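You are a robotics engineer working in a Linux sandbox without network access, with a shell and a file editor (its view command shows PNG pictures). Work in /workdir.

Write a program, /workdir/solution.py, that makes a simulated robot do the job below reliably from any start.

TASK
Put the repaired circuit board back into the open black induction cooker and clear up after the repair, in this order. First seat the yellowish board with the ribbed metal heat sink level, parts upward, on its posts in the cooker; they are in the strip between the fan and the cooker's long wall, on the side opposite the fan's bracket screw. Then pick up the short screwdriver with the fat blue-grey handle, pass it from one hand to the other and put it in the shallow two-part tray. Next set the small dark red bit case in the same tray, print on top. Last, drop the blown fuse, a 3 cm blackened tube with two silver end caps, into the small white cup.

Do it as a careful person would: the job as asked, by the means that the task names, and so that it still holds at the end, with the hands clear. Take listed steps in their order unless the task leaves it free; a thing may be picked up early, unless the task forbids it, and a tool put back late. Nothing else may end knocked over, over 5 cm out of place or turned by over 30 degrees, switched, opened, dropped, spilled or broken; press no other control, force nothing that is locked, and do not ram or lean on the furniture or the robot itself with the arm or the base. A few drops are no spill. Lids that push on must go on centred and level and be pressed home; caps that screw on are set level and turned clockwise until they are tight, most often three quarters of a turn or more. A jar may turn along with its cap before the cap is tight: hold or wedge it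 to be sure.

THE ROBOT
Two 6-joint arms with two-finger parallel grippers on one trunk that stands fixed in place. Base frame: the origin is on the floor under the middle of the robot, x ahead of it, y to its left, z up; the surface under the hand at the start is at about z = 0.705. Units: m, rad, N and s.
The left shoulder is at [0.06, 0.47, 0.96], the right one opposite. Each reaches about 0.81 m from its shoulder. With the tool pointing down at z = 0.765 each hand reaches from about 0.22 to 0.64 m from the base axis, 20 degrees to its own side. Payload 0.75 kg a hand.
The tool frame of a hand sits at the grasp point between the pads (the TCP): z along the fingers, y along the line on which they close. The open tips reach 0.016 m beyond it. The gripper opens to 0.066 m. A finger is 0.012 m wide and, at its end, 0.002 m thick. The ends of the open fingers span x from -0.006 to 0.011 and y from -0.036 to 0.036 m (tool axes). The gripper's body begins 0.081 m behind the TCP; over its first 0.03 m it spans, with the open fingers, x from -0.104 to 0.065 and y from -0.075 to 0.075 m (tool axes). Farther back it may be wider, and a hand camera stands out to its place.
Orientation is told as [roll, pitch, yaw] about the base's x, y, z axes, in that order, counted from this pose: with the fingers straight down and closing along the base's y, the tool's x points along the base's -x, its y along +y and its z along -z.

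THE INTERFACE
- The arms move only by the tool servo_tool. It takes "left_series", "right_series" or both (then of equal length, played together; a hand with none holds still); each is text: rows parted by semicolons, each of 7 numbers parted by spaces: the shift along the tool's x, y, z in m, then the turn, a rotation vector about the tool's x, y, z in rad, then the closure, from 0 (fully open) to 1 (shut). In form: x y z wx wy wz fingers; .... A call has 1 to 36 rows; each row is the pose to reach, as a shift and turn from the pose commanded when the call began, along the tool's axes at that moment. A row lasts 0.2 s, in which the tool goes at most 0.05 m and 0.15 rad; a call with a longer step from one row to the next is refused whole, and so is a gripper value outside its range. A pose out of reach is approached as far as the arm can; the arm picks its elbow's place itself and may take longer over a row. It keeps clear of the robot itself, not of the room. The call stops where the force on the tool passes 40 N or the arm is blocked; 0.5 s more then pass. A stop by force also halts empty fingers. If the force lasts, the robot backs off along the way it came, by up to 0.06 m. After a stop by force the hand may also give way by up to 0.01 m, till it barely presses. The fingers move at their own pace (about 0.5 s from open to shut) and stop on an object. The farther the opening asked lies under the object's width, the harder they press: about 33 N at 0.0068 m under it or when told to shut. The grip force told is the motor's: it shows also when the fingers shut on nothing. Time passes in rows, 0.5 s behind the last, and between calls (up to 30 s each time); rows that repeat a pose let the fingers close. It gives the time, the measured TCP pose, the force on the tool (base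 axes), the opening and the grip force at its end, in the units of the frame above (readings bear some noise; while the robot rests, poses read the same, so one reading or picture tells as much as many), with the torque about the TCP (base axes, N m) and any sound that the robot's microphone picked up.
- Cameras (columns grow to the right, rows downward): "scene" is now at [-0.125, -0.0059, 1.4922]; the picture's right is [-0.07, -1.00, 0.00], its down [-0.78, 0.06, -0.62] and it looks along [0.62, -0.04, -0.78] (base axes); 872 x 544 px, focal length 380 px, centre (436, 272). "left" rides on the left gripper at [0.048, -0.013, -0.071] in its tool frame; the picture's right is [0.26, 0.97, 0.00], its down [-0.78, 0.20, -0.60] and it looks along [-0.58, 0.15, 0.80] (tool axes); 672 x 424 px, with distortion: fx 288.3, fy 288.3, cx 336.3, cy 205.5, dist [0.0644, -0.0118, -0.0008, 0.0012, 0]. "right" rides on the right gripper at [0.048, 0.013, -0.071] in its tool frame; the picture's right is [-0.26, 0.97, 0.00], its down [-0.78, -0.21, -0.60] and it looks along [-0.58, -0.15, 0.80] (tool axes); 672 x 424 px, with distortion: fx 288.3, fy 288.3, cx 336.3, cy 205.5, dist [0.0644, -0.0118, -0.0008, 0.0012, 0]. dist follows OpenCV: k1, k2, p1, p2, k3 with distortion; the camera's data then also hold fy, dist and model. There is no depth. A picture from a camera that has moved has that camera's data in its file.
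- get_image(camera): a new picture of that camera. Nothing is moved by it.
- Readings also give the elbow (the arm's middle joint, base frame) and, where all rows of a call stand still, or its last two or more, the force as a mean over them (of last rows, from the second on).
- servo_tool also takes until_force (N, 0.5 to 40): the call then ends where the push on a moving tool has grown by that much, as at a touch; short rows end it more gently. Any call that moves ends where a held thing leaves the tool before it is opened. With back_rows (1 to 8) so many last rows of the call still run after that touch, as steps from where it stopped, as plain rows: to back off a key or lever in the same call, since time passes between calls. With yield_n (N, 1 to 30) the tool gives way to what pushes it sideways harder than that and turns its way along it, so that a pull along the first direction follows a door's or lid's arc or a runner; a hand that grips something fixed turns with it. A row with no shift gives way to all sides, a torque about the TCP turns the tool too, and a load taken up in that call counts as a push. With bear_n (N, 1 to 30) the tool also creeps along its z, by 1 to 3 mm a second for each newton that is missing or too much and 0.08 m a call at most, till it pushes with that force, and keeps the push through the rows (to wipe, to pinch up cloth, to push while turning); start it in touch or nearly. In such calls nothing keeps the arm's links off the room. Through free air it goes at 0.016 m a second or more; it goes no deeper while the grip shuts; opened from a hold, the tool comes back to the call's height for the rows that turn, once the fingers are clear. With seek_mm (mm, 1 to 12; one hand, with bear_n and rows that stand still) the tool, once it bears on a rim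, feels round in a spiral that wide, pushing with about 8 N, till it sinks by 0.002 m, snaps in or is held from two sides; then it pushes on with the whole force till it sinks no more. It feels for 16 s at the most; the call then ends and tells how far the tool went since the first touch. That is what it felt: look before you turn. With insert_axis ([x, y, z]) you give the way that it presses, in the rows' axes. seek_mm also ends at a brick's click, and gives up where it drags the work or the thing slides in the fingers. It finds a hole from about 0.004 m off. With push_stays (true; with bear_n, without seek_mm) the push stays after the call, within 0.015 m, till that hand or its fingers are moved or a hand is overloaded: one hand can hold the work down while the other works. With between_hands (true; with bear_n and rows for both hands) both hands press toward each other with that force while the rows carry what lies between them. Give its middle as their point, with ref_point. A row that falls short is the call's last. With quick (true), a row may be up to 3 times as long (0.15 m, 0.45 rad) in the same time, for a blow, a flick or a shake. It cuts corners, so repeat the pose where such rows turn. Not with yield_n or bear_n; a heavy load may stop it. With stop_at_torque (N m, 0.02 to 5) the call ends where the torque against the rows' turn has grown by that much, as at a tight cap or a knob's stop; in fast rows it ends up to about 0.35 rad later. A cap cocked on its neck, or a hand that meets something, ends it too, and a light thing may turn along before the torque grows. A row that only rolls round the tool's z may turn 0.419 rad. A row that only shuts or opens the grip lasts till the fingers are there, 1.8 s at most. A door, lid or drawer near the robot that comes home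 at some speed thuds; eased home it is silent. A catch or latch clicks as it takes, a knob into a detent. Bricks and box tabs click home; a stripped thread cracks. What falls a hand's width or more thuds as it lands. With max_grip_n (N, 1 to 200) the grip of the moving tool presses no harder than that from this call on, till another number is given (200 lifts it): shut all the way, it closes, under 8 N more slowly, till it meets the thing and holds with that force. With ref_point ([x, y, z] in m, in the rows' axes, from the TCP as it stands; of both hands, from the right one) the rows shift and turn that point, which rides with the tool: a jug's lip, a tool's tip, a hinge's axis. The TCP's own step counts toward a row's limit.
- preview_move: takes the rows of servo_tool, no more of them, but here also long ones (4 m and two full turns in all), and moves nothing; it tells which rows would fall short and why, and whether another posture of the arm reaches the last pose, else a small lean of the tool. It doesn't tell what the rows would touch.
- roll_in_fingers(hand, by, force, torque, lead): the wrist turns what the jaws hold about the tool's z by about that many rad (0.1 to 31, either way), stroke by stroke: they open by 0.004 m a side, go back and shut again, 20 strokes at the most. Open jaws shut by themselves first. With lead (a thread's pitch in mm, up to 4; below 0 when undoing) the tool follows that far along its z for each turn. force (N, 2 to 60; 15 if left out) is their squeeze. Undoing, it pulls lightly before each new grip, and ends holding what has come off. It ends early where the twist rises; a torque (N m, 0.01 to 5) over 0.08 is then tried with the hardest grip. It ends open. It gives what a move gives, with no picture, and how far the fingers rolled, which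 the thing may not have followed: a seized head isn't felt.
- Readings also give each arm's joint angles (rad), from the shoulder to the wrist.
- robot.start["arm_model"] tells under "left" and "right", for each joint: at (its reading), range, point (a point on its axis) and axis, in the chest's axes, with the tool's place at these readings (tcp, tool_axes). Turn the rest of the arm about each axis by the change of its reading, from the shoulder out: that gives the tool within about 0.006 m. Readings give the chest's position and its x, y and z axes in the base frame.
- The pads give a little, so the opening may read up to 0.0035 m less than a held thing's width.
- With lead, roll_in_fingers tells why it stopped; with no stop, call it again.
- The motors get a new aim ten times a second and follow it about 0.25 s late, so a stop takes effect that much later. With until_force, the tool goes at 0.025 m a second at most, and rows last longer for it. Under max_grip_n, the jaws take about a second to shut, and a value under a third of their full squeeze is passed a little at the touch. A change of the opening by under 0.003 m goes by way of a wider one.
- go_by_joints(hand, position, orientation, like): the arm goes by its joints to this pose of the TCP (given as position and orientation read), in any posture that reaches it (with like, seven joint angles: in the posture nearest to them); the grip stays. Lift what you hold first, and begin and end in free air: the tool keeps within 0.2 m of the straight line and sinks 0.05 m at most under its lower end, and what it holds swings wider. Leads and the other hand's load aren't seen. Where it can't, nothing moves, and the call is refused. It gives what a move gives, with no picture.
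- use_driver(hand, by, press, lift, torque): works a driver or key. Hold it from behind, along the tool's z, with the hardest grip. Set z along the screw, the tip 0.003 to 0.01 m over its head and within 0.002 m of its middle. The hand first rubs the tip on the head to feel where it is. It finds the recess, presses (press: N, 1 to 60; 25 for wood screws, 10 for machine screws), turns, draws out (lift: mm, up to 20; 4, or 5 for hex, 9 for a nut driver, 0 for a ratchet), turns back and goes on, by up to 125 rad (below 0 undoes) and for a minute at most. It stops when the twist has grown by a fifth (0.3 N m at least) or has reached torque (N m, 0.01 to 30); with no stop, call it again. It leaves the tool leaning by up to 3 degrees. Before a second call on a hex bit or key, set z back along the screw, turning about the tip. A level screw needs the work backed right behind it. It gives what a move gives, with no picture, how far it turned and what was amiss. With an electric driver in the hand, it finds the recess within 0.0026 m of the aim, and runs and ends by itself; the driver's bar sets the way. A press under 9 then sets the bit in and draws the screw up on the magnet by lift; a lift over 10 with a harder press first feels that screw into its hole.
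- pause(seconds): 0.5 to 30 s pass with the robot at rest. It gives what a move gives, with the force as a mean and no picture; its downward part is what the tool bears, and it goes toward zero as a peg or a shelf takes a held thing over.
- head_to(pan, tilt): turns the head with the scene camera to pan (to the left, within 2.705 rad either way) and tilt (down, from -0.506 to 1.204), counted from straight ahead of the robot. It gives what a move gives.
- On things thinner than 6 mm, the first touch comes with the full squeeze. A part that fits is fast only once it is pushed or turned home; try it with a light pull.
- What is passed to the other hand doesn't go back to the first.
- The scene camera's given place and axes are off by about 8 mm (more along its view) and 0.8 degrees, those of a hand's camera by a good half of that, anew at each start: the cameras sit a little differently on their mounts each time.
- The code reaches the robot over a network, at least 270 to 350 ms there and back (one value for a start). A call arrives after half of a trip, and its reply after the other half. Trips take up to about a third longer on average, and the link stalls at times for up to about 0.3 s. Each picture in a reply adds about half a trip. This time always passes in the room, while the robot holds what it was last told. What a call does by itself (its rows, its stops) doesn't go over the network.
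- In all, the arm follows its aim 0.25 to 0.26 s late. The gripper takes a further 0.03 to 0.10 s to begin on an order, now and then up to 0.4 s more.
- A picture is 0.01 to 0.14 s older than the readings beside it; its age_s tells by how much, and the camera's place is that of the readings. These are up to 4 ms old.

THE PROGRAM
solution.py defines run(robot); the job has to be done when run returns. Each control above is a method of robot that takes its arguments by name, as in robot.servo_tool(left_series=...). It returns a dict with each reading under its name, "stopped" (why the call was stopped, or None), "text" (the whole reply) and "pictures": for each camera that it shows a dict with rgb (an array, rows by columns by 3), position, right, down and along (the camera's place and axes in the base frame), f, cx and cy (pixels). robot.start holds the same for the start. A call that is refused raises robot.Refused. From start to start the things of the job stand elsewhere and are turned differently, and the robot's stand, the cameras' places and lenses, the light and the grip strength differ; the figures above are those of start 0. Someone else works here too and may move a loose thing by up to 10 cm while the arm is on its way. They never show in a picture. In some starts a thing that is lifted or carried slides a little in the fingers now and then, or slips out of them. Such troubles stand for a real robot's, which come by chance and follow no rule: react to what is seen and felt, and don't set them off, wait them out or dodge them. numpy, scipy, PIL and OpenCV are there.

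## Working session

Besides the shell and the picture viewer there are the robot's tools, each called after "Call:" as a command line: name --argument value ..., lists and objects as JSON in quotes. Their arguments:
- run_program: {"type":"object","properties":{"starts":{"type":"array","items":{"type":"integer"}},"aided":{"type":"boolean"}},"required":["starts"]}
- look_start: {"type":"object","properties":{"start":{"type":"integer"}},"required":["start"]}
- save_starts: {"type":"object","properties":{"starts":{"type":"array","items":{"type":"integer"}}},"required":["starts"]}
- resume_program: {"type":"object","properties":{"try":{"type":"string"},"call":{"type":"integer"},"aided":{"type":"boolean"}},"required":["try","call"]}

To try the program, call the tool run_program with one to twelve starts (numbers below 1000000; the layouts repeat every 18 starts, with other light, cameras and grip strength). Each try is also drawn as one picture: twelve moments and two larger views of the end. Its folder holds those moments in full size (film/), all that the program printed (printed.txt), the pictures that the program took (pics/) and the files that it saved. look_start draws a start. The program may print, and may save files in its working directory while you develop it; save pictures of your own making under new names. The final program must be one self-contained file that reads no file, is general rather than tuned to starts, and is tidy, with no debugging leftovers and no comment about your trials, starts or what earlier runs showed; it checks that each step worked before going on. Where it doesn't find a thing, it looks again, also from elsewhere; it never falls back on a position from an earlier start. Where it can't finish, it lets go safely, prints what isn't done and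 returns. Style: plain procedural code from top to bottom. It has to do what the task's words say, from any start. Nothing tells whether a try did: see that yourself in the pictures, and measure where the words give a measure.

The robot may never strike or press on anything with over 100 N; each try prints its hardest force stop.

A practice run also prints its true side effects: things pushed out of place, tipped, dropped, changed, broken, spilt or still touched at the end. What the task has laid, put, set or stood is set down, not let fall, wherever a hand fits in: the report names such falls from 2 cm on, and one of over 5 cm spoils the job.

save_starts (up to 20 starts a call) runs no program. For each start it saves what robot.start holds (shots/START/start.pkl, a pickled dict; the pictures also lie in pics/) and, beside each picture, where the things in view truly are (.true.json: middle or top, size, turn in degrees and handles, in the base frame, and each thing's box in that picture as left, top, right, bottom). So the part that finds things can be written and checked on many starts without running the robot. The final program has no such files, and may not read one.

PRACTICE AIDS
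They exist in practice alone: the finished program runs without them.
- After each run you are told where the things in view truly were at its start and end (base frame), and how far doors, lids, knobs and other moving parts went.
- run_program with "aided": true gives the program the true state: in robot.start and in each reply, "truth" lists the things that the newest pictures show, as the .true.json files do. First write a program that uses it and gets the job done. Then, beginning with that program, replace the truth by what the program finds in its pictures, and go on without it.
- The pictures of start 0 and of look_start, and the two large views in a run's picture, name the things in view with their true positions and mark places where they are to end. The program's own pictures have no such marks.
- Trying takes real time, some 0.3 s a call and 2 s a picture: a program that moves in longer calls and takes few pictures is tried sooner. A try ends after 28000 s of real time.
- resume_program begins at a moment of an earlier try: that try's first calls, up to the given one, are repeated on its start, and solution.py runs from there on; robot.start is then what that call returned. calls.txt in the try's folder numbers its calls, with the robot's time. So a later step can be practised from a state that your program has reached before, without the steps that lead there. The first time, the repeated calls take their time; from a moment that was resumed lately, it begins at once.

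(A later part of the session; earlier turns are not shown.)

```bash
cd /workdir; cat src/b_poses.py src/c_calib.py
```

```text
# ---------------------------------------------------------------- choosing poses

# Balls (x, y, z, radius in the tool's axes) that cover the hand behind its fingers.
HAND_BALLS = np.array([[-85, 0, -108, 32], [0, 55, -100, 28], [0, -55, -100, 28], [45, 0, -88, 24],
                       [0, 0, -145, 48], [0, 0, -200, 45]]) / 1000
# The lamp's shade hangs askew; its place is the middle of its rim.
SHADE_RADIUS, SHADE_TILT = 0.095, turn(x=0.31)
# How high things stand on the bench, as blocks in the cooker's frame: the work area, the cooker, the strip
# behind it, the clutter at both sides, and the boxes stacked at the back.
SKYLINE = [(-999, 999, -999, 999, -7), (-145, 145, -188, 188, 6), (145, 999, -150, 999, 20),
           (-999, 999, 210, 999, 50), (-999, 999, -999, -375, 14), (120, 999, -999, -390, 45),
           (235, 999, -150, 999, 92), (235, 999, 135, 999, 115), (0, 999, 280, 999, 145)]
LOOSE_BOARD = (-145, 160, -230, 60, 37)
# Lines of sight in the tool's axes: between open fingers, and beside what the left hand holds.
BETWEEN_FINGERS, BESIDE_LOAD = np.array([-0.40, 0, 0.92]), np.array([-0.15, 0.55, 0.82])


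def hand_axes(yaw, forward=0.0, sideways=0.0):
    """Fingers down, turned by yaw, then leaning ahead and to the robot's right."""
    return turn(x=-sideways, y=-forward) @ turn(z=yaw) @ DOWN


def finger_points(opening):
    """Points along the edges of the fingers' ends, in the tool's axes."""
    edges = np.linspace(FINGER[0][:4], FINGER[0][4:], 15)[:11].reshape(-1, 3) + [0, opening / 2, 0]
    return np.r_[edges, edges * [1, -1, 1]]


def hand_gap(job, pose):
    return (block_gap(job.cooker, SKYLINE, carry(pose, HAND_BALLS[:, :3])) - HAND_BALLS[:, 3]).min()


def tip_gap(job, arm, pose):
    """How far the fingers and what they hold would be from the bench."""
    points = finger_points(arm.opening)[::3]
    if arm.load:
        points = np.r_[points, carry(arm.load.pose, arm.load.thing.points[::3])]
    return block_gap(job.cooker, SKYLINE + [LOOSE_BOARD] * (not job.seated), carry(pose, points)).min()


def lamp_gap(job, pose):
    """How far the hand would be from the lamp's shade, or from getting behind it."""
    x, y, z = carry(inv(shift(*job.lamp) @ SHADE_TILT) @ pose, HAND_BALLS[:, :3]).T
    beside = np.maximum(np.hypot(np.minimum(x, 0), y) - SHADE_RADIUS, 0)
    return (np.hypot(beside, np.minimum(z, 0)) - HAND_BALLS[:, 3]).min()


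def hands_apart(one, two):
    """The gap between two hands behind their fingers."""
    apart = norm(carry(one, HAND_BALLS[:, :3])[:, None] - carry(two, HAND_BALLS[:, :3]), axis=2)
    return (apart - HAND_BALLS[:, 3] - HAND_BALLS[:, 3:]).min()


def feasible(job, arm, pose, margin=0.012):
    """Whether the arm can take this pose with its hand clear of bench and lamp."""
    q = joints_for(arm, pose)
    return ((JOINT_LOW < q) & (q < JOINT_HIGH)).all() and hand_gap(job, pose) > margin and lamp_gap(job, pose) > 0.025


def strain(arm, pose):
    """Grows toward the shoulder's stop, and as the elbow straightens, where friction reads as a large force."""
    q = joints_for(arm, pose)
    return 30 * max(q[1] - 1.14, 0)**2 + 5 * max(1.05 - q[2], 0)**2


def route(job, arm, goal):
    """Joint angles along the flattest arc that keeps hand and load clear of bench, lamp and other hand."""
    direct = [true_pose(arm, q) for q in np.linspace(arm.q, joints_for(arm, goal), 17)]
    bulge = np.sin(np.linspace(0, np.pi, 17)).round(6)**0.6
    other_hand = where(other(job, arm))
    least, best = np.inf, None
    for back, up in sorted(product([0, 0.025, 0.06, 0.1, 0.15, 0.22], [0, 0.01, 0.025, 0.05, 0.08, 0.12]), key=sum):
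        cost, path = back + up, []
        if cost > least:
            break
        for pose, share in zip(direct, bulge):
            path.append(np.clip(joints_for(arm, shift(-back * share, 0, up * share) @ pose), JOINT_LOW, JOINT_HIGH))
            pose = true_pose(arm, path[-1])
            gaps = np.array([tip_gap(job, arm, pose) - (0.018 if arm.load else 0.028), hand_gap(job, pose) - 0.025,
                             lamp_gap(job, pose) - 0.035, hands_apart(pose, other_hand) - 0.035])
            cost += 300 * (np.minimum(gaps, 0)**2).sum() + 0.2 * max(0.9 - path[-1][2], 0)**2
        if cost < least:
            least, best = cost, np.array(path)
    places = np.array([true_pose(arm, q)[:3, 3] for q in best])
    ways = np.maximum(norm(np.diff(places, axis=0), axis=1), abs(np.diff(best, axis=0)).max(1) / 5)
    rows = np.r_[0, np.cumsum(ways)] / 0.024
    ticks = np.linspace(0, rows[-1], int(rows[-1]) + 2)[1:]
    return np.transpose([np.interp(ticks, rows, angles) for angles in best.T])


def travel(job, arm, goal, within=0.02):
    """Go to a pose through free air."""
    for _ in range(4):
        if not follow(job, arm, route(job, arm, goal)) or arrived(arm, goal, 0.02):
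            break
    else:
        raise Setback(f"the {arm.name} arm was stopped on its way")
    if not arrived(arm, goal, within):
        move(job, arm, goal, within)


def park(job, arm):
    goal = shift(0.25, 0.34 * arm.side, 0.96) @ DOWN
    if not arrived(arm, goal, 0.05):
        travel(job, arm, goal, within=0.03)


def look_pose(arm, target, axes, distance):
    """The pose with these axes from which the camera sees the target past fingers and load."""
    sight = BESIDE_LOAD * [1, arm.side, 1] if arm.load else BETWEEN_FINGERS
    return placed(axes, target - carry(axes, arm.mount[:3, 3] + distance * sight))


def look_at(job, arm, target, distance, yaw, earlier=None, steep=False):
    """Take a picture of a point from near this yaw: from another side than an earlier view, or steeply from above."""
    choices = np.array(list(product(np.arange(-8, 9) * 0.3, np.arange(-1, 7) * 0.15, np.arange(-4, 5) * 0.15,
                                    [0, 0.03, 0.07])))
    costs = choices**2 @ [0.1, 1, 1, 50]
    least, best = np.inf, None
    for k in np.argsort(costs, kind="stable"):
        if costs[k] > least:
            break
        swing, forward, sideways, further = choices[k]
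        pose = look_pose(arm, target, hand_axes(yaw + swing, forward, sideways), distance + further)
        if (feasible(job, arm, pose, margin=0.04) and tip_gap(job, arm, pose) > 0.035
                and hands_apart(pose, where(other(job, arm))) > 0.05):
            cost, ray = costs[k] + strain(arm, pose), (pose @ arm.mount)[:3, 3] - target
            if earlier:
                cost += 1.5 * max(0.4 - angle_between(ray, earlier.pose[:3, 3] - target), 0)
            if steep:
                cost += 10 * max(angle_between(ray, np.array([0, 0, 1])) - 0.2, 0)
            if cost < least:
                least, best = cost, pose
    if best is None:
        raise OutOfReach(f"the {arm.name} hand cannot look there")
    travel(job, arm, best)
    return take_view(job, arm)


def drawn_in(arm, pose):
    """The pose, moved toward the shoulder where it is too far."""
    wrist = pose[:3, 3] - HAND * pose[:3, 2] - arm.shoulder
    excess = max(norm(wrist) - 0.56, 0)
    return shift(*(-excess * wrist[:2] / norm(wrist[:2])), 0) @ pose


# Calibration looks of the left hand (mirrored for the right one):
# x and y of the point on the cooker, then yaw, lean ahead and lean sideways.
SURVEY = [(-0.1, 0.1, -1.5, 0.1, -0.1), (0.05, -0.1, -2.2, 0.4, -0.5), (-0.1, -0.05, -1.5, 0.3, 0.3),
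          (-0.05, 0.15, -0.7, 0.1, 0.4), (-0.05, 0.1, -0.1, 0.5, -0.1), (0.05, -0.05, 0.5, 0.0, 0.5),
          (-0.05, -0.05, 0.8, -0.2, 0.6)]


def survey_poses(job, arm):
    for x, y, yaw, forward, sideways in SURVEY:
        axes = hand_axes(yaw * arm.side, forward, sideways * arm.side)
        pose = drawn_in(arm, look_pose(arm, job.cooker[:3, 3] + [x, y * arm.side, 0], axes, 0.26))
        if feasible(job, arm, pose, margin=0.04) and tip_gap(job, arm, pose) > 0.035:
            yield pose


# ---------------------------------------------------------------- calibration

# The cooker's frame lies in the middle of its screw bosses, level with their tops.
# Its y runs along the long walls, away from the fan; the board's posts are toward +x.
# Bright round marks in the cooker: seven bosses and the fan's label.
MARKS = np.array([[120.8, 168.8, 0], [121.8, 21.3, 0], [121.4, -170.1, 0], [-121.4, -166.7, 0],
                  [-123.7, 10.6, 0], [-120.8, 168.0, 0], [-7.1, 164.7, 0], [-24.2, -66.7, -1.9]]) / 1000
# How each looks: its radius, then its brightness in quarters of that from the middle out.
MARK_LOOKS = [(0.0064, [0, 1, 0.85, 0.55, 0])] * 7 + [(0.013, [0.9, 0.9, 1, 1, 0])]
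COOKER_ERROR = np.array([0.015, 0.012, 0.025])


def unpack(job, state):
    """The cooker's pose and both arms' errors, from unknowns counted in their likely sizes."""
    x, y, yaw = state[:3] * COOKER_ERROR
    errors = dict(zip(SIDES, state[3:].reshape(2, -1) * ARM_ERROR))
    return job.rough_cooker @ twist([x, y, 0, 0, 0, yaw]), errors


def mark_pixels(job, state, view, marks):
    cooker, errors = unpack(job, state)
    eye = eye_pose(view.arm, view.q, errors[view.arm.name])
    return to_pixels(view, carry(inv(eye) @ cooker, MARKS[marks])).ravel()


def round_spots(view, centre, radius, shades, reach):
    """Pixels near a point that show a level round mark, each with how well it fits."""
    cell = radius / 8
    grid = plane_grid(shift(*centre), reach + 11 * cell, cell)
    patch = sample(np.sqrt(view.image.mean(2)), project(view, grid))
    quarters = norm(plane_grid(np.eye(4), 10 * cell, cell), axis=2) / radius * 4
    blur = 0.9 * norm(view.pose[:3, 3] - centre) / view.focal[0] / cell
    pattern = cv2.GaussianBlur(np.float32(np.interp(quarters - 0.5, range(5), shades)), (0, 0), blur)
    fit = cv2.matchTemplate(patch, pattern, cv2.TM_CCOEFF_NORMED)
    peaks = (fit == cv2.dilate(fit, np.ones((11, 11)))) & (fit > 0.65)
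    spots = []
    for row, column in np.argwhere(peaks[1:-1, 1:-1]) + 1:
        lines = fit[row, column - 1:column + 2], fit[row - 1:row + 2, column]
        offset = [(a - c) / (2 * min(a - 2 * b + c, -1e-6)) for a, b, c in lines]
        spot = grid[row + 10, column + 10] + np.r_[offset, 0] * cell
        sight = view.pose[:3, 3] - spot
        if sight[2] > 0.45 * norm(sight) and visible(view, plane_grid(shift(*spot), radius, radius)).all():
            spots.append((project(view, spot), fit[row, column]))
    return spots


def match_marks(job, view):
    """The likeliest pairing of the cooker's marks with spots in the picture."""
    marks = np.arange(len(MARKS))
    expected = mark_pixels(job, job.state, view, marks)
    slopes = np.transpose([mark_pixels(job, job.state + 0.01 * unit, view, marks) - expected
                           for unit in np.eye(len(job.state))]) / 0.01
    spread = slopes @ job.doubt @ slopes.T
    spread += np.diag(0.8 + 0.003 * np.diag(spread))
    guesses = [(0.0, [], expected, spread)]
    for mark, centre in zip(marks, carry(job.cooker, MARKS)):
        rows = slice(2 * mark, 2 * mark + 2)
        stray = 3.5 * np.sqrt(np.trace(spread[rows, rows]))
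        if norm(expected[rows] - view.centre) > 400 + min(stray, 100):
            continue
        reach = min(stray * norm(centre - view.pose[:3, 3]) / view.focal[0], 0.12)
        spots = round_spots(view, centre, *MARK_LOOKS[mark], reach)
        for score, pairs, mean, cov in list(guesses):
            weight = inv(cov[rows, rows])
            gain = cov[:, rows] @ weight
            for pixel, fit in spots:
                miss = pixel - mean[rows]
                merit = 7 + 14 * (fit - 0.8) + (np.log(np.linalg.det(weight)) - miss @ weight @ miss) / 2
                if miss @ weight @ miss < 16:
                    guesses.append((score + merit, pairs + [(mark, pixel)], mean + gain @ miss,
                                    cov - gain @ cov[rows]))
        guesses = sorted(guesses, key=lambda guess: -guess[0])[:300]
    return guesses[0][:2]


def calibrate(job, view, least_score=6):
    """Refit the cooker's pose and the arms' errors with the marks that this view shows."""
    aim_view(view)
    score, pairs = match_marks(job, view)
    if score < least_score:
        return 0
    job.sightings[id(view)] = (view, [mark for mark, _ in pairs], np.ravel([pixel for _, pixel in pairs]))

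    def misfit(state):
        misses = np.concatenate([mark_pixels(job, state, seen, marks) - pixels
                                 for seen, marks, pixels in job.sightings.values()]) / 0.4
        return np.r_[misses / (1 + (misses / 3)**2)**0.25, state]

    fit = least_squares(misfit, job.state, method="lm", xtol=1e-4, ftol=1e-5)
    job.state, job.doubt = fit.x, inv(fit.jac.T @ fit.jac)
    job.cooker, errors = unpack(job, job.state)
    for hand, arm in job.arms.items():
        arm.error = errors[hand]
    aim_view(view)
    return len(pairs)


def begin_calibration(job, cooker):
    job.cooker = job.rough_cooker = cooker
    job.state = np.zeros(len(COOKER_ERROR) + 2 * len(ARM_ERROR))
    job.doubt = np.eye(len(job.state))
    job.sightings = {}
    for arm in job.arms.values():
        arm.error = 0 * ARM_ERROR
```

```bash
cd /workdir; cat src/d_find.py
```

```text
# ---------------------------------------------------------------- what things look like

def lathe(*rings, axis=2):
    """Points of a round body from (place on the axis, radius) pairs in mm."""
    angles = np.arange(20) * np.pi / 10
    points = [[radius * np.cos(a), radius * np.sin(a), place] for place, radius in rings for a in angles]
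    return np.roll(points, axis - 2, axis=1) / 1000


def model(name, symmetry, level, parts, patches=(), wobble=(0.005, 0.005), sure=0.42):
    """A thing made of convex parts (points, colour) and of patches that have no sharp outline.

    Flat parts are markings on the others. Symmetry is how often it looks alike in a turn, 0 if
    round. Level is the usual height of its origin over the bench, wobble its likely tilt about x and y,
    sure the score from which on it counts as found.
    """
    shapes, colours = zip(*parts, *patches)
    points = np.concatenate(shapes)
    return Record(name=name, symmetry=symmetry, shapes=shapes, colours=colours, sharp=len(parts), points=points,
                  level=TABLE_HEIGHT + level, wobble=wobble, sure=sure, radius=norm(points, axis=1).max())


TAN, DARK, PALE, BLUE, GREY_BLUE = (180, 150, 98), (46, 50, 52), (175, 170, 152), (25, 91, 140), (50, 66, 78)
WHITE, SHADED, STEEL, CAPACITOR = (210, 205, 185), (155, 152, 135), (140, 143, 140), (66, 66, 62)

COOKER = model("cooker", 1, 0.03,
               [(box([-141, 141], [-184, 184], [-30, 4]), (55, 55, 55)),
                (lathe((-2, 14)) + MARKS[7] * [1, 1, 0], WHITE)])
LAMP = model("lamp", 0, 0.296,
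             [(carry(SHADE_TILT, lathe((0, 90), (30, 87), (60, 74), (85, 56), (95, 45))), BLUE),
              (carry(SHADE_TILT, lathe((115, 40), (148, 39), (160, 28))), BLUE)], wobble=(0.03, 0.03))
BOARD = model("board", 1, 0.04,
              [(box([-85, 85], [-41, 41], [-1.6, 0]), (170, 145, 75)),
               (box([13, 83], [-5, 39], [0, 24.6]), (130, 128, 118)),
               (box([14.5, 40.7], [-39.5, -8.3], [0, 24]), CAPACITOR),
               (box([57.5, 81.8], [-39.4, -10.1], [0, 24]), CAPACITOR),
               (box([-79.7, -40.6], [-33.5, -10.2], [0, 23.6]), CAPACITOR)],
              [(lathe((0, 14), (11, 14)) + [-0.002, -0.025, 0], (100, 60, 25))], wobble=(0.05, 0.05))
SCREWDRIVER = model("screwdriver", 1, 0.012,
                    [(lathe((-44, 7), (-39.5, 9.8), (-30, 10.2), (-15, 10), (8, 7.8), (14, 5.5), axis=0), GREY_BLUE),
                     (lathe((14, 3.8), (30, 3.6), axis=0), (42, 46, 47)),
                     (lathe((30, 2.5), (39, 2.3), (44, 1), axis=0), STEEL)], wobble=(0.001, 0.06))
FUSE = model("fuse", 2, 0.01,
             [(lathe((-9, 2.8), (9, 2.8), axis=0), (54, 54, 48)),
              *[(np.r_[box([9, 15.5], [-2.6, 2.6], [1]), box([9, 15.5], [-1, 1], [3])] * [end, 1, 1], STEEL)
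                for end in (1, -1)]], wobble=(0.001, 0.3), sure=0.5)
CASE = model("bit case", 2, 0.016,
             [(np.r_[box([-29.5, 29.5], [-14.5, 14.5], [-13, -3]), box([-28, 28], [-13, 13], [-15.8, -0.2])],
               (90, 45, 48))],
             [(box([-15, 15], [-3.5, 3.5], [0]), (160, 130, 128))], wobble=(0.02, 0.15))
TRAY = model("tray", 2, 0.022,
             [(box([-74.5, 74.5], [-49.5, 49.5], [-22, 0]), SHADED), (box([-75, 75], [-50, 50], [0]), WHITE),
              *[(box([1.2, 72.7], [-47.7, 47.7], [0]) * [side, 1, 1], SHADED) for side in (1, -1)]],
             [(box([12, 62], [-36, 36], [-8]) * [side, 1, 1], WHITE) for side in (1, -1)])
CUP = model("cup", 0, 0.05,
            [(lathe((-50, 23), (0, 29.8)), (120, 125, 118)), (lathe((0, 30.2)), WHITE),
             (lathe((0, 28)), (130, 138, 130))])


# ---------------------------------------------------------------- finding things

OPPONENTS = np.float32([[0.6, 1.5, 0.8], [0.6, 0, -1.6], [0.6, -1.5, 0.8]])
TONE_WEIGHTS = np.float32([0.5, 1.6, 2.5])
# How much an offset in brightness, or in a hue, counts against a match.
TONE_OFFSETS = [0.03, 0.25, 0.1]


def tones(colours):
    """Brightness and two hues, to which light and colour cast only add a constant."""
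    return np.log(np.float32(colours) + 18) @ OPPONENTS * TONE_WEIGHTS


def palette(thing, ground):
    """The colours of the ground and of the thing's parts; bare steel mirrors a pale ground."""
    return np.array([ground] + [ground if (each, ground) == (STEEL, PALE) else each for each in thing.colours])


def painted(thing, eye, flatten, size):
    """A square picture of the parts' numbers, counted from 1; flatten says where a point falls."""
    image = np.zeros((size, size), np.uint8)
    depths = [norm(shape - eye, axis=1).max() * np.ptp(shape, axis=0).all() for shape in thing.shapes]
    for k in np.argsort(np.negative(depths), kind="stable"):
        outline = cv2.convexHull(np.int32(flatten(thing.shapes[k]) * 16))
        cv2.fillConvexPoly(image, outline, int(k + 1), shift=4)
    return image


def shrunk(image):
    """A third of the size, with the middle kept."""
    return cv2.blur(np.float32(image), (5, 5))[::3, ::3]


def pattern_of(thing, yaw, eye, size, cell, ground):
    """The turned thing's tones as the eye sees them in the plane of its origin, and their weights."""
    def flatten(points):
        points = carry(turn(z=yaw), points)
        return 3 * size + 3 / cell * (eye + (points - eye) * eye[2] / (eye[2] - points[:, 2:]))[:, :2]

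    parts = painted(thing, carry(turn(z=-yaw), eye), flatten, 6 * size + 1)
    around = cv2.dilate(parts, cv2.getStructuringElement(cv2.MORPH_ELLIPSE, (15, 15)))
    return tones(shrunk(palette(thing, ground)[parts])), shrunk(0.3 * (parts > 0) + 0.7 * (around > 0))


def search(thing, views, plane, reach, yaws, ground, cell):
    """Poses with their origin in this plane where the thing matches, best first, with scores up to 1."""
    def summed(layer, kernel):
        return cv2.filter2D(layer, -1, kernel)[size:-size, size:-size]

    size, steps = int(1.35 * thing.radius / cell) + 4, round(reach / cell)
    grid = plane_grid(plane, (size + steps) * cell, cell / 3)
    shared, total, cover = np.zeros((3, len(yaws), 2 * steps + 1, 2 * steps + 1))
    for view in views:
        seen = np.float32(visible(view, grid[::3, ::3]))
        picture = tones(shrunk(sample(view.image, project(view, grid)))) * seen[..., None]
        layers = np.dstack([seen, picture, (picture**2).sum(2)])
        for k, yaw in enumerate(yaws):
            pattern, weight = pattern_of(thing, yaw, (inv(plane) @ view.pose)[:3, 3], size, cell, ground)
            mean = (pattern * weight[..., None]).sum((0, 1)) / weight.sum()
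            pattern -= mean
            count, *sums, squares = np.moveaxis(summed(layers, weight), 2, 0)
            count = np.maximum(count, 1)
            cover[k] = np.maximum(cover[k], count / weight.sum())
            power = weight * (pattern**2).sum(2)
            total[k] += squares + 0.9 * summed(seen, power) + 0.1 * power.sum()
            for c, offset in enumerate(TONE_OFFSETS):
                shown = summed(seen, weight * pattern[..., c])
                shared[k] += 2 * (summed(picture[..., c], weight * pattern[..., c]) - shown * sums[c] / count)
                total[k] += (offset * (sums[c] - shown - mean[c] * count)**2 - sums[c]**2 - shown**2) / count
    scores = shared / total * np.sqrt(cover)
    best = scores.max(0)
    peaks = sorted(np.argwhere(best == cv2.dilate(best, np.ones((9, 9)))), key=lambda at: -best[tuple(at)])
    return [(best[y, x], plane @ shift((x - steps) * cell, (y - steps) * cell, 0)
             @ turn(z=yaws[scores[:, y, x].argmax()])) for y, x in peaks[:4]]


def matches(thing, views, plane, reach, ground, swing=np.pi):
    """Search coarsely, then finely round the best places."""
    cell = np.clip(thing.radius / 16, 0.0016, 0.012)
    swing = min(swing, np.pi / thing.symmetry) if thing.symmetry else 0
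    found = search(thing, views, plane, reach, np.linspace(-swing, swing, 2 * int(swing / 0.17) + 1), ground, cell)
    yaws = np.linspace(-0.12, 0.12, 7) if swing else [0]
    return [search(thing, views, pose, 2 * cell, yaws, ground, cell * 0.6)[0]
            for score, pose in found if score >= found[0][0] - 0.22]


def outline_of(thing, pose, view, ground):
    """Visible points of the parts' outlines, with their normals in the picture, colour steps and parts."""
    def flatten(points):
        local = carry(to_camera, points)
        return 500 + 300 * np.clip(local[:, :2] / np.maximum(local[:, 2:], 0.005), -20, 20)

    to_camera = inv(view.pose) @ pose
    parts = painted(thing, inv(to_camera)[:3, 3], flatten, 1000)
    colours = palette(thing, ground) @ OPPONENTS
    found = []
    for k, shape in enumerate(thing.shapes[:thing.sharp], 1):
        ring = shape[cv2.convexHull(np.float32(flatten(shape)), returnPoints=False).ravel()]
        ring = np.r_[ring, ring[:1]]
        way = np.r_[0, np.cumsum(norm(np.diff(ring, axis=0), axis=1))]
        marks = np.arange(0, way[-1], max(thing.radius / 30, 0.001))
        points, ahead = [np.transpose([np.interp(marks + d, way, c, period=way[-1]) for c in ring.T])
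                         for d in (0, 0.0001)]
        normals = (flatten(ahead) - flatten(points))[:, ::-1] * [1, -1]
        normals /= norm(normals, axis=1, keepdims=True) + 1e-9
        inside, outside = [parts[tuple(np.clip(flatten(points) + d * normals + 0.5, 0, 999).astype(int).T[::-1])]
                           for d in (-1.2, 2)]
        steps = colours[outside] - colours[k]
        good = (inside == k) & (norm(steps, axis=1) > 25) & visible(view, carry(pose, points))
        found.append(np.c_[points, normals, steps, inside, abs(ahead - points).argmax(1)][good])
    found = np.concatenate(found)
    return Record(view=view, points=found[:, :3], normals=found[:, 3:5], steps=found[:, 5:8], parts=found[:, 8],
                  lengthwise=found[:, 9] == 0)


def add_edges(outline, pose, reach):
    """Give each point of an outline the pixel of the likeliest edge near it, and that edge's clearness."""
    view, normals, steps = outline.view, outline.normals[:, None], outline.steps
    offsets = np.arange(-2 * reach - 1, 2 * reach + 1.01, 0.25)
    lines = project(view, carry(pose, outline.points))[:, None] + normals * offsets[:, None]
    profile = sum(sample(view.image, lines + normals[..., ::-1] * [d, -d]) for d in (-1, 0, 1)) / 3 @ OPPONENTS
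    rise = np.einsum("nsc,nc->ns", profile[:, 6:] - profile[:, :-6], steps) / (steps**2).sum(1, keepdims=True)
    peaks = (rise[:, 1:-1] >= rise[:, 2:]) & (rise[:, 1:-1] >= rise[:, :-2])
    clearness = np.clip(rise[:, 1:-1] * peaks, 0, 1)
    best = np.arange(len(lines)), (clearness * np.exp(-(offsets[4:-4] / reach)**2 / 2)).argmax(1)
    outline.pixels, outline.clearness = lines[:, 4:-4][best], np.clip(clearness[best] * 4 - 0.2, 0, 1)
    return outline


def refine(thing, views, pose, leeway, ground, reaches=(4, 3, 2, 1.5, 1.5)):
    """Fit the thing's outlines to the edges; leeway is how far each of the pose's six numbers may be off.

    Returns a score up to 1, which is low where a part or a direction lacks its edges, and the pose.
    """
    def misses(change):
        moved = pose @ twist(change * leeway)
        return np.concatenate([((project(o.view, carry(moved, o.points)) - o.pixels) * o.normals).sum(1)
                               for o in outlines])

    def misfit(change):
        miss = misses(change)
        return np.r_[miss * np.sqrt(clearness / (1 + (3 * miss / reach)**2)**0.75), change]

    change, fitted = np.zeros(6), pose
    for reach in reaches:
        outlines = [outline_of(thing, fitted, view, ground) for view in views]
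        outlines = [add_edges(outline, fitted, reach) for outline in outlines if len(outline.points)]
        if not outlines:
            return 0.0, pose
        clearness = np.concatenate([outline.clearness for outline in outlines])
        change = least_squares(misfit, change, method="lm", xtol=1e-3).x
        fitted = pose @ twist(change * leeway)
    hits, parts = clearness * (abs(misses(change)) < 1.3), np.concatenate([o.parts for o in outlines])
    shares = [(hits[parts == k].sum() + 0.4) / ((parts == k).sum() + 2) for k in np.unique(parts)]
    lengthwise = np.concatenate([o.lengthwise for o in outlines])
    ways = [(hits[way].sum() + 0.8) / (way.sum() + 2) for way in (lengthwise, ~lengthwise)]
    return min(np.exp(np.mean(np.log(shares))) * len(hits) / (len(hits) + 10), *ways), fitted


def ground_at(job, thing, place):
    """The colour that a thing at this place is seen against."""
    if thing is not TRAY and in_tray(job, place):
        return PALE
    in_cooker = (abs(carry(inv(job.cooker), place)[:2]) < [0.14, 0.185]).all()
    return DARK if thing is LAMP or in_cooker and thing is not COOKER else TAN


def in_tray(job, place):
    tray = job.last_seen.get(TRAY.name)
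    return tray is not None and (abs(carry(inv(tray), place)[:2]) < [0.072, 0.046]).all()


def fine_cell(thing):
    return max(thing.radius / 27, 0.0008)


def look_distance(thing):
    return 0.17 + 0.6 * thing.radius


def from_afar(view, thing, pose):
    """A close view, shrunk to the scale of an ordinary look."""
    scale = min(norm(pose[:3, 3] - view.pose[:3, 3]) / look_distance(thing), 1)
    image = cv2.resize(view.image, None, fx=scale, fy=scale, interpolation=cv2.INTER_AREA)
    return Record(image=image, pose=view.pose, focal=view.focal * scale, centre=(view.centre + 0.5) * scale - 0.5,
                  distortion=view.distortion, blockers=view.blockers)


def judge(thing, views, start, leeway, ground):
    """Refine a pose and score it by both colours and edges."""
    views = [from_afar(view, thing, start) for view in views]
    edges, pose = refine(thing, views, start, np.array(leeway), ground)
    colours, _ = search(thing, views, pose, 0, [0], ground, fine_cell(thing))[0]
    return (colours + edges) / 2, pose


def fits_near(job, thing, views, plane, reach, swing=np.pi):
    """Scored poses of the thing near a place, best first."""
    leeway = [0.003, 0.003, 0.002, *thing.wobble, 0.05]
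    starts, fits = [], []
    for ground in {ground_at(job, thing, place) for place in plane_grid(plane, reach, reach).reshape(-1, 3)}:
        starts += [(score, pose) for score, pose in matches(thing, views, plane, reach, ground, swing)
                   if reach < 0.05 or ground_at(job, thing, pose[:3, 3]) == ground]
    for _, start in sorted(starts, key=lambda found: -found[0]):
        if all(norm(start[:3, 3] - pose[:3, 3]) > 0.004 for _, pose in fits):
            fits.append(judge(thing, views, start, leeway, ground_at(job, thing, start[:3, 3])))
    return sorted(fits, key=lambda fit: -fit[0]) or [(0.0, plane)]
```

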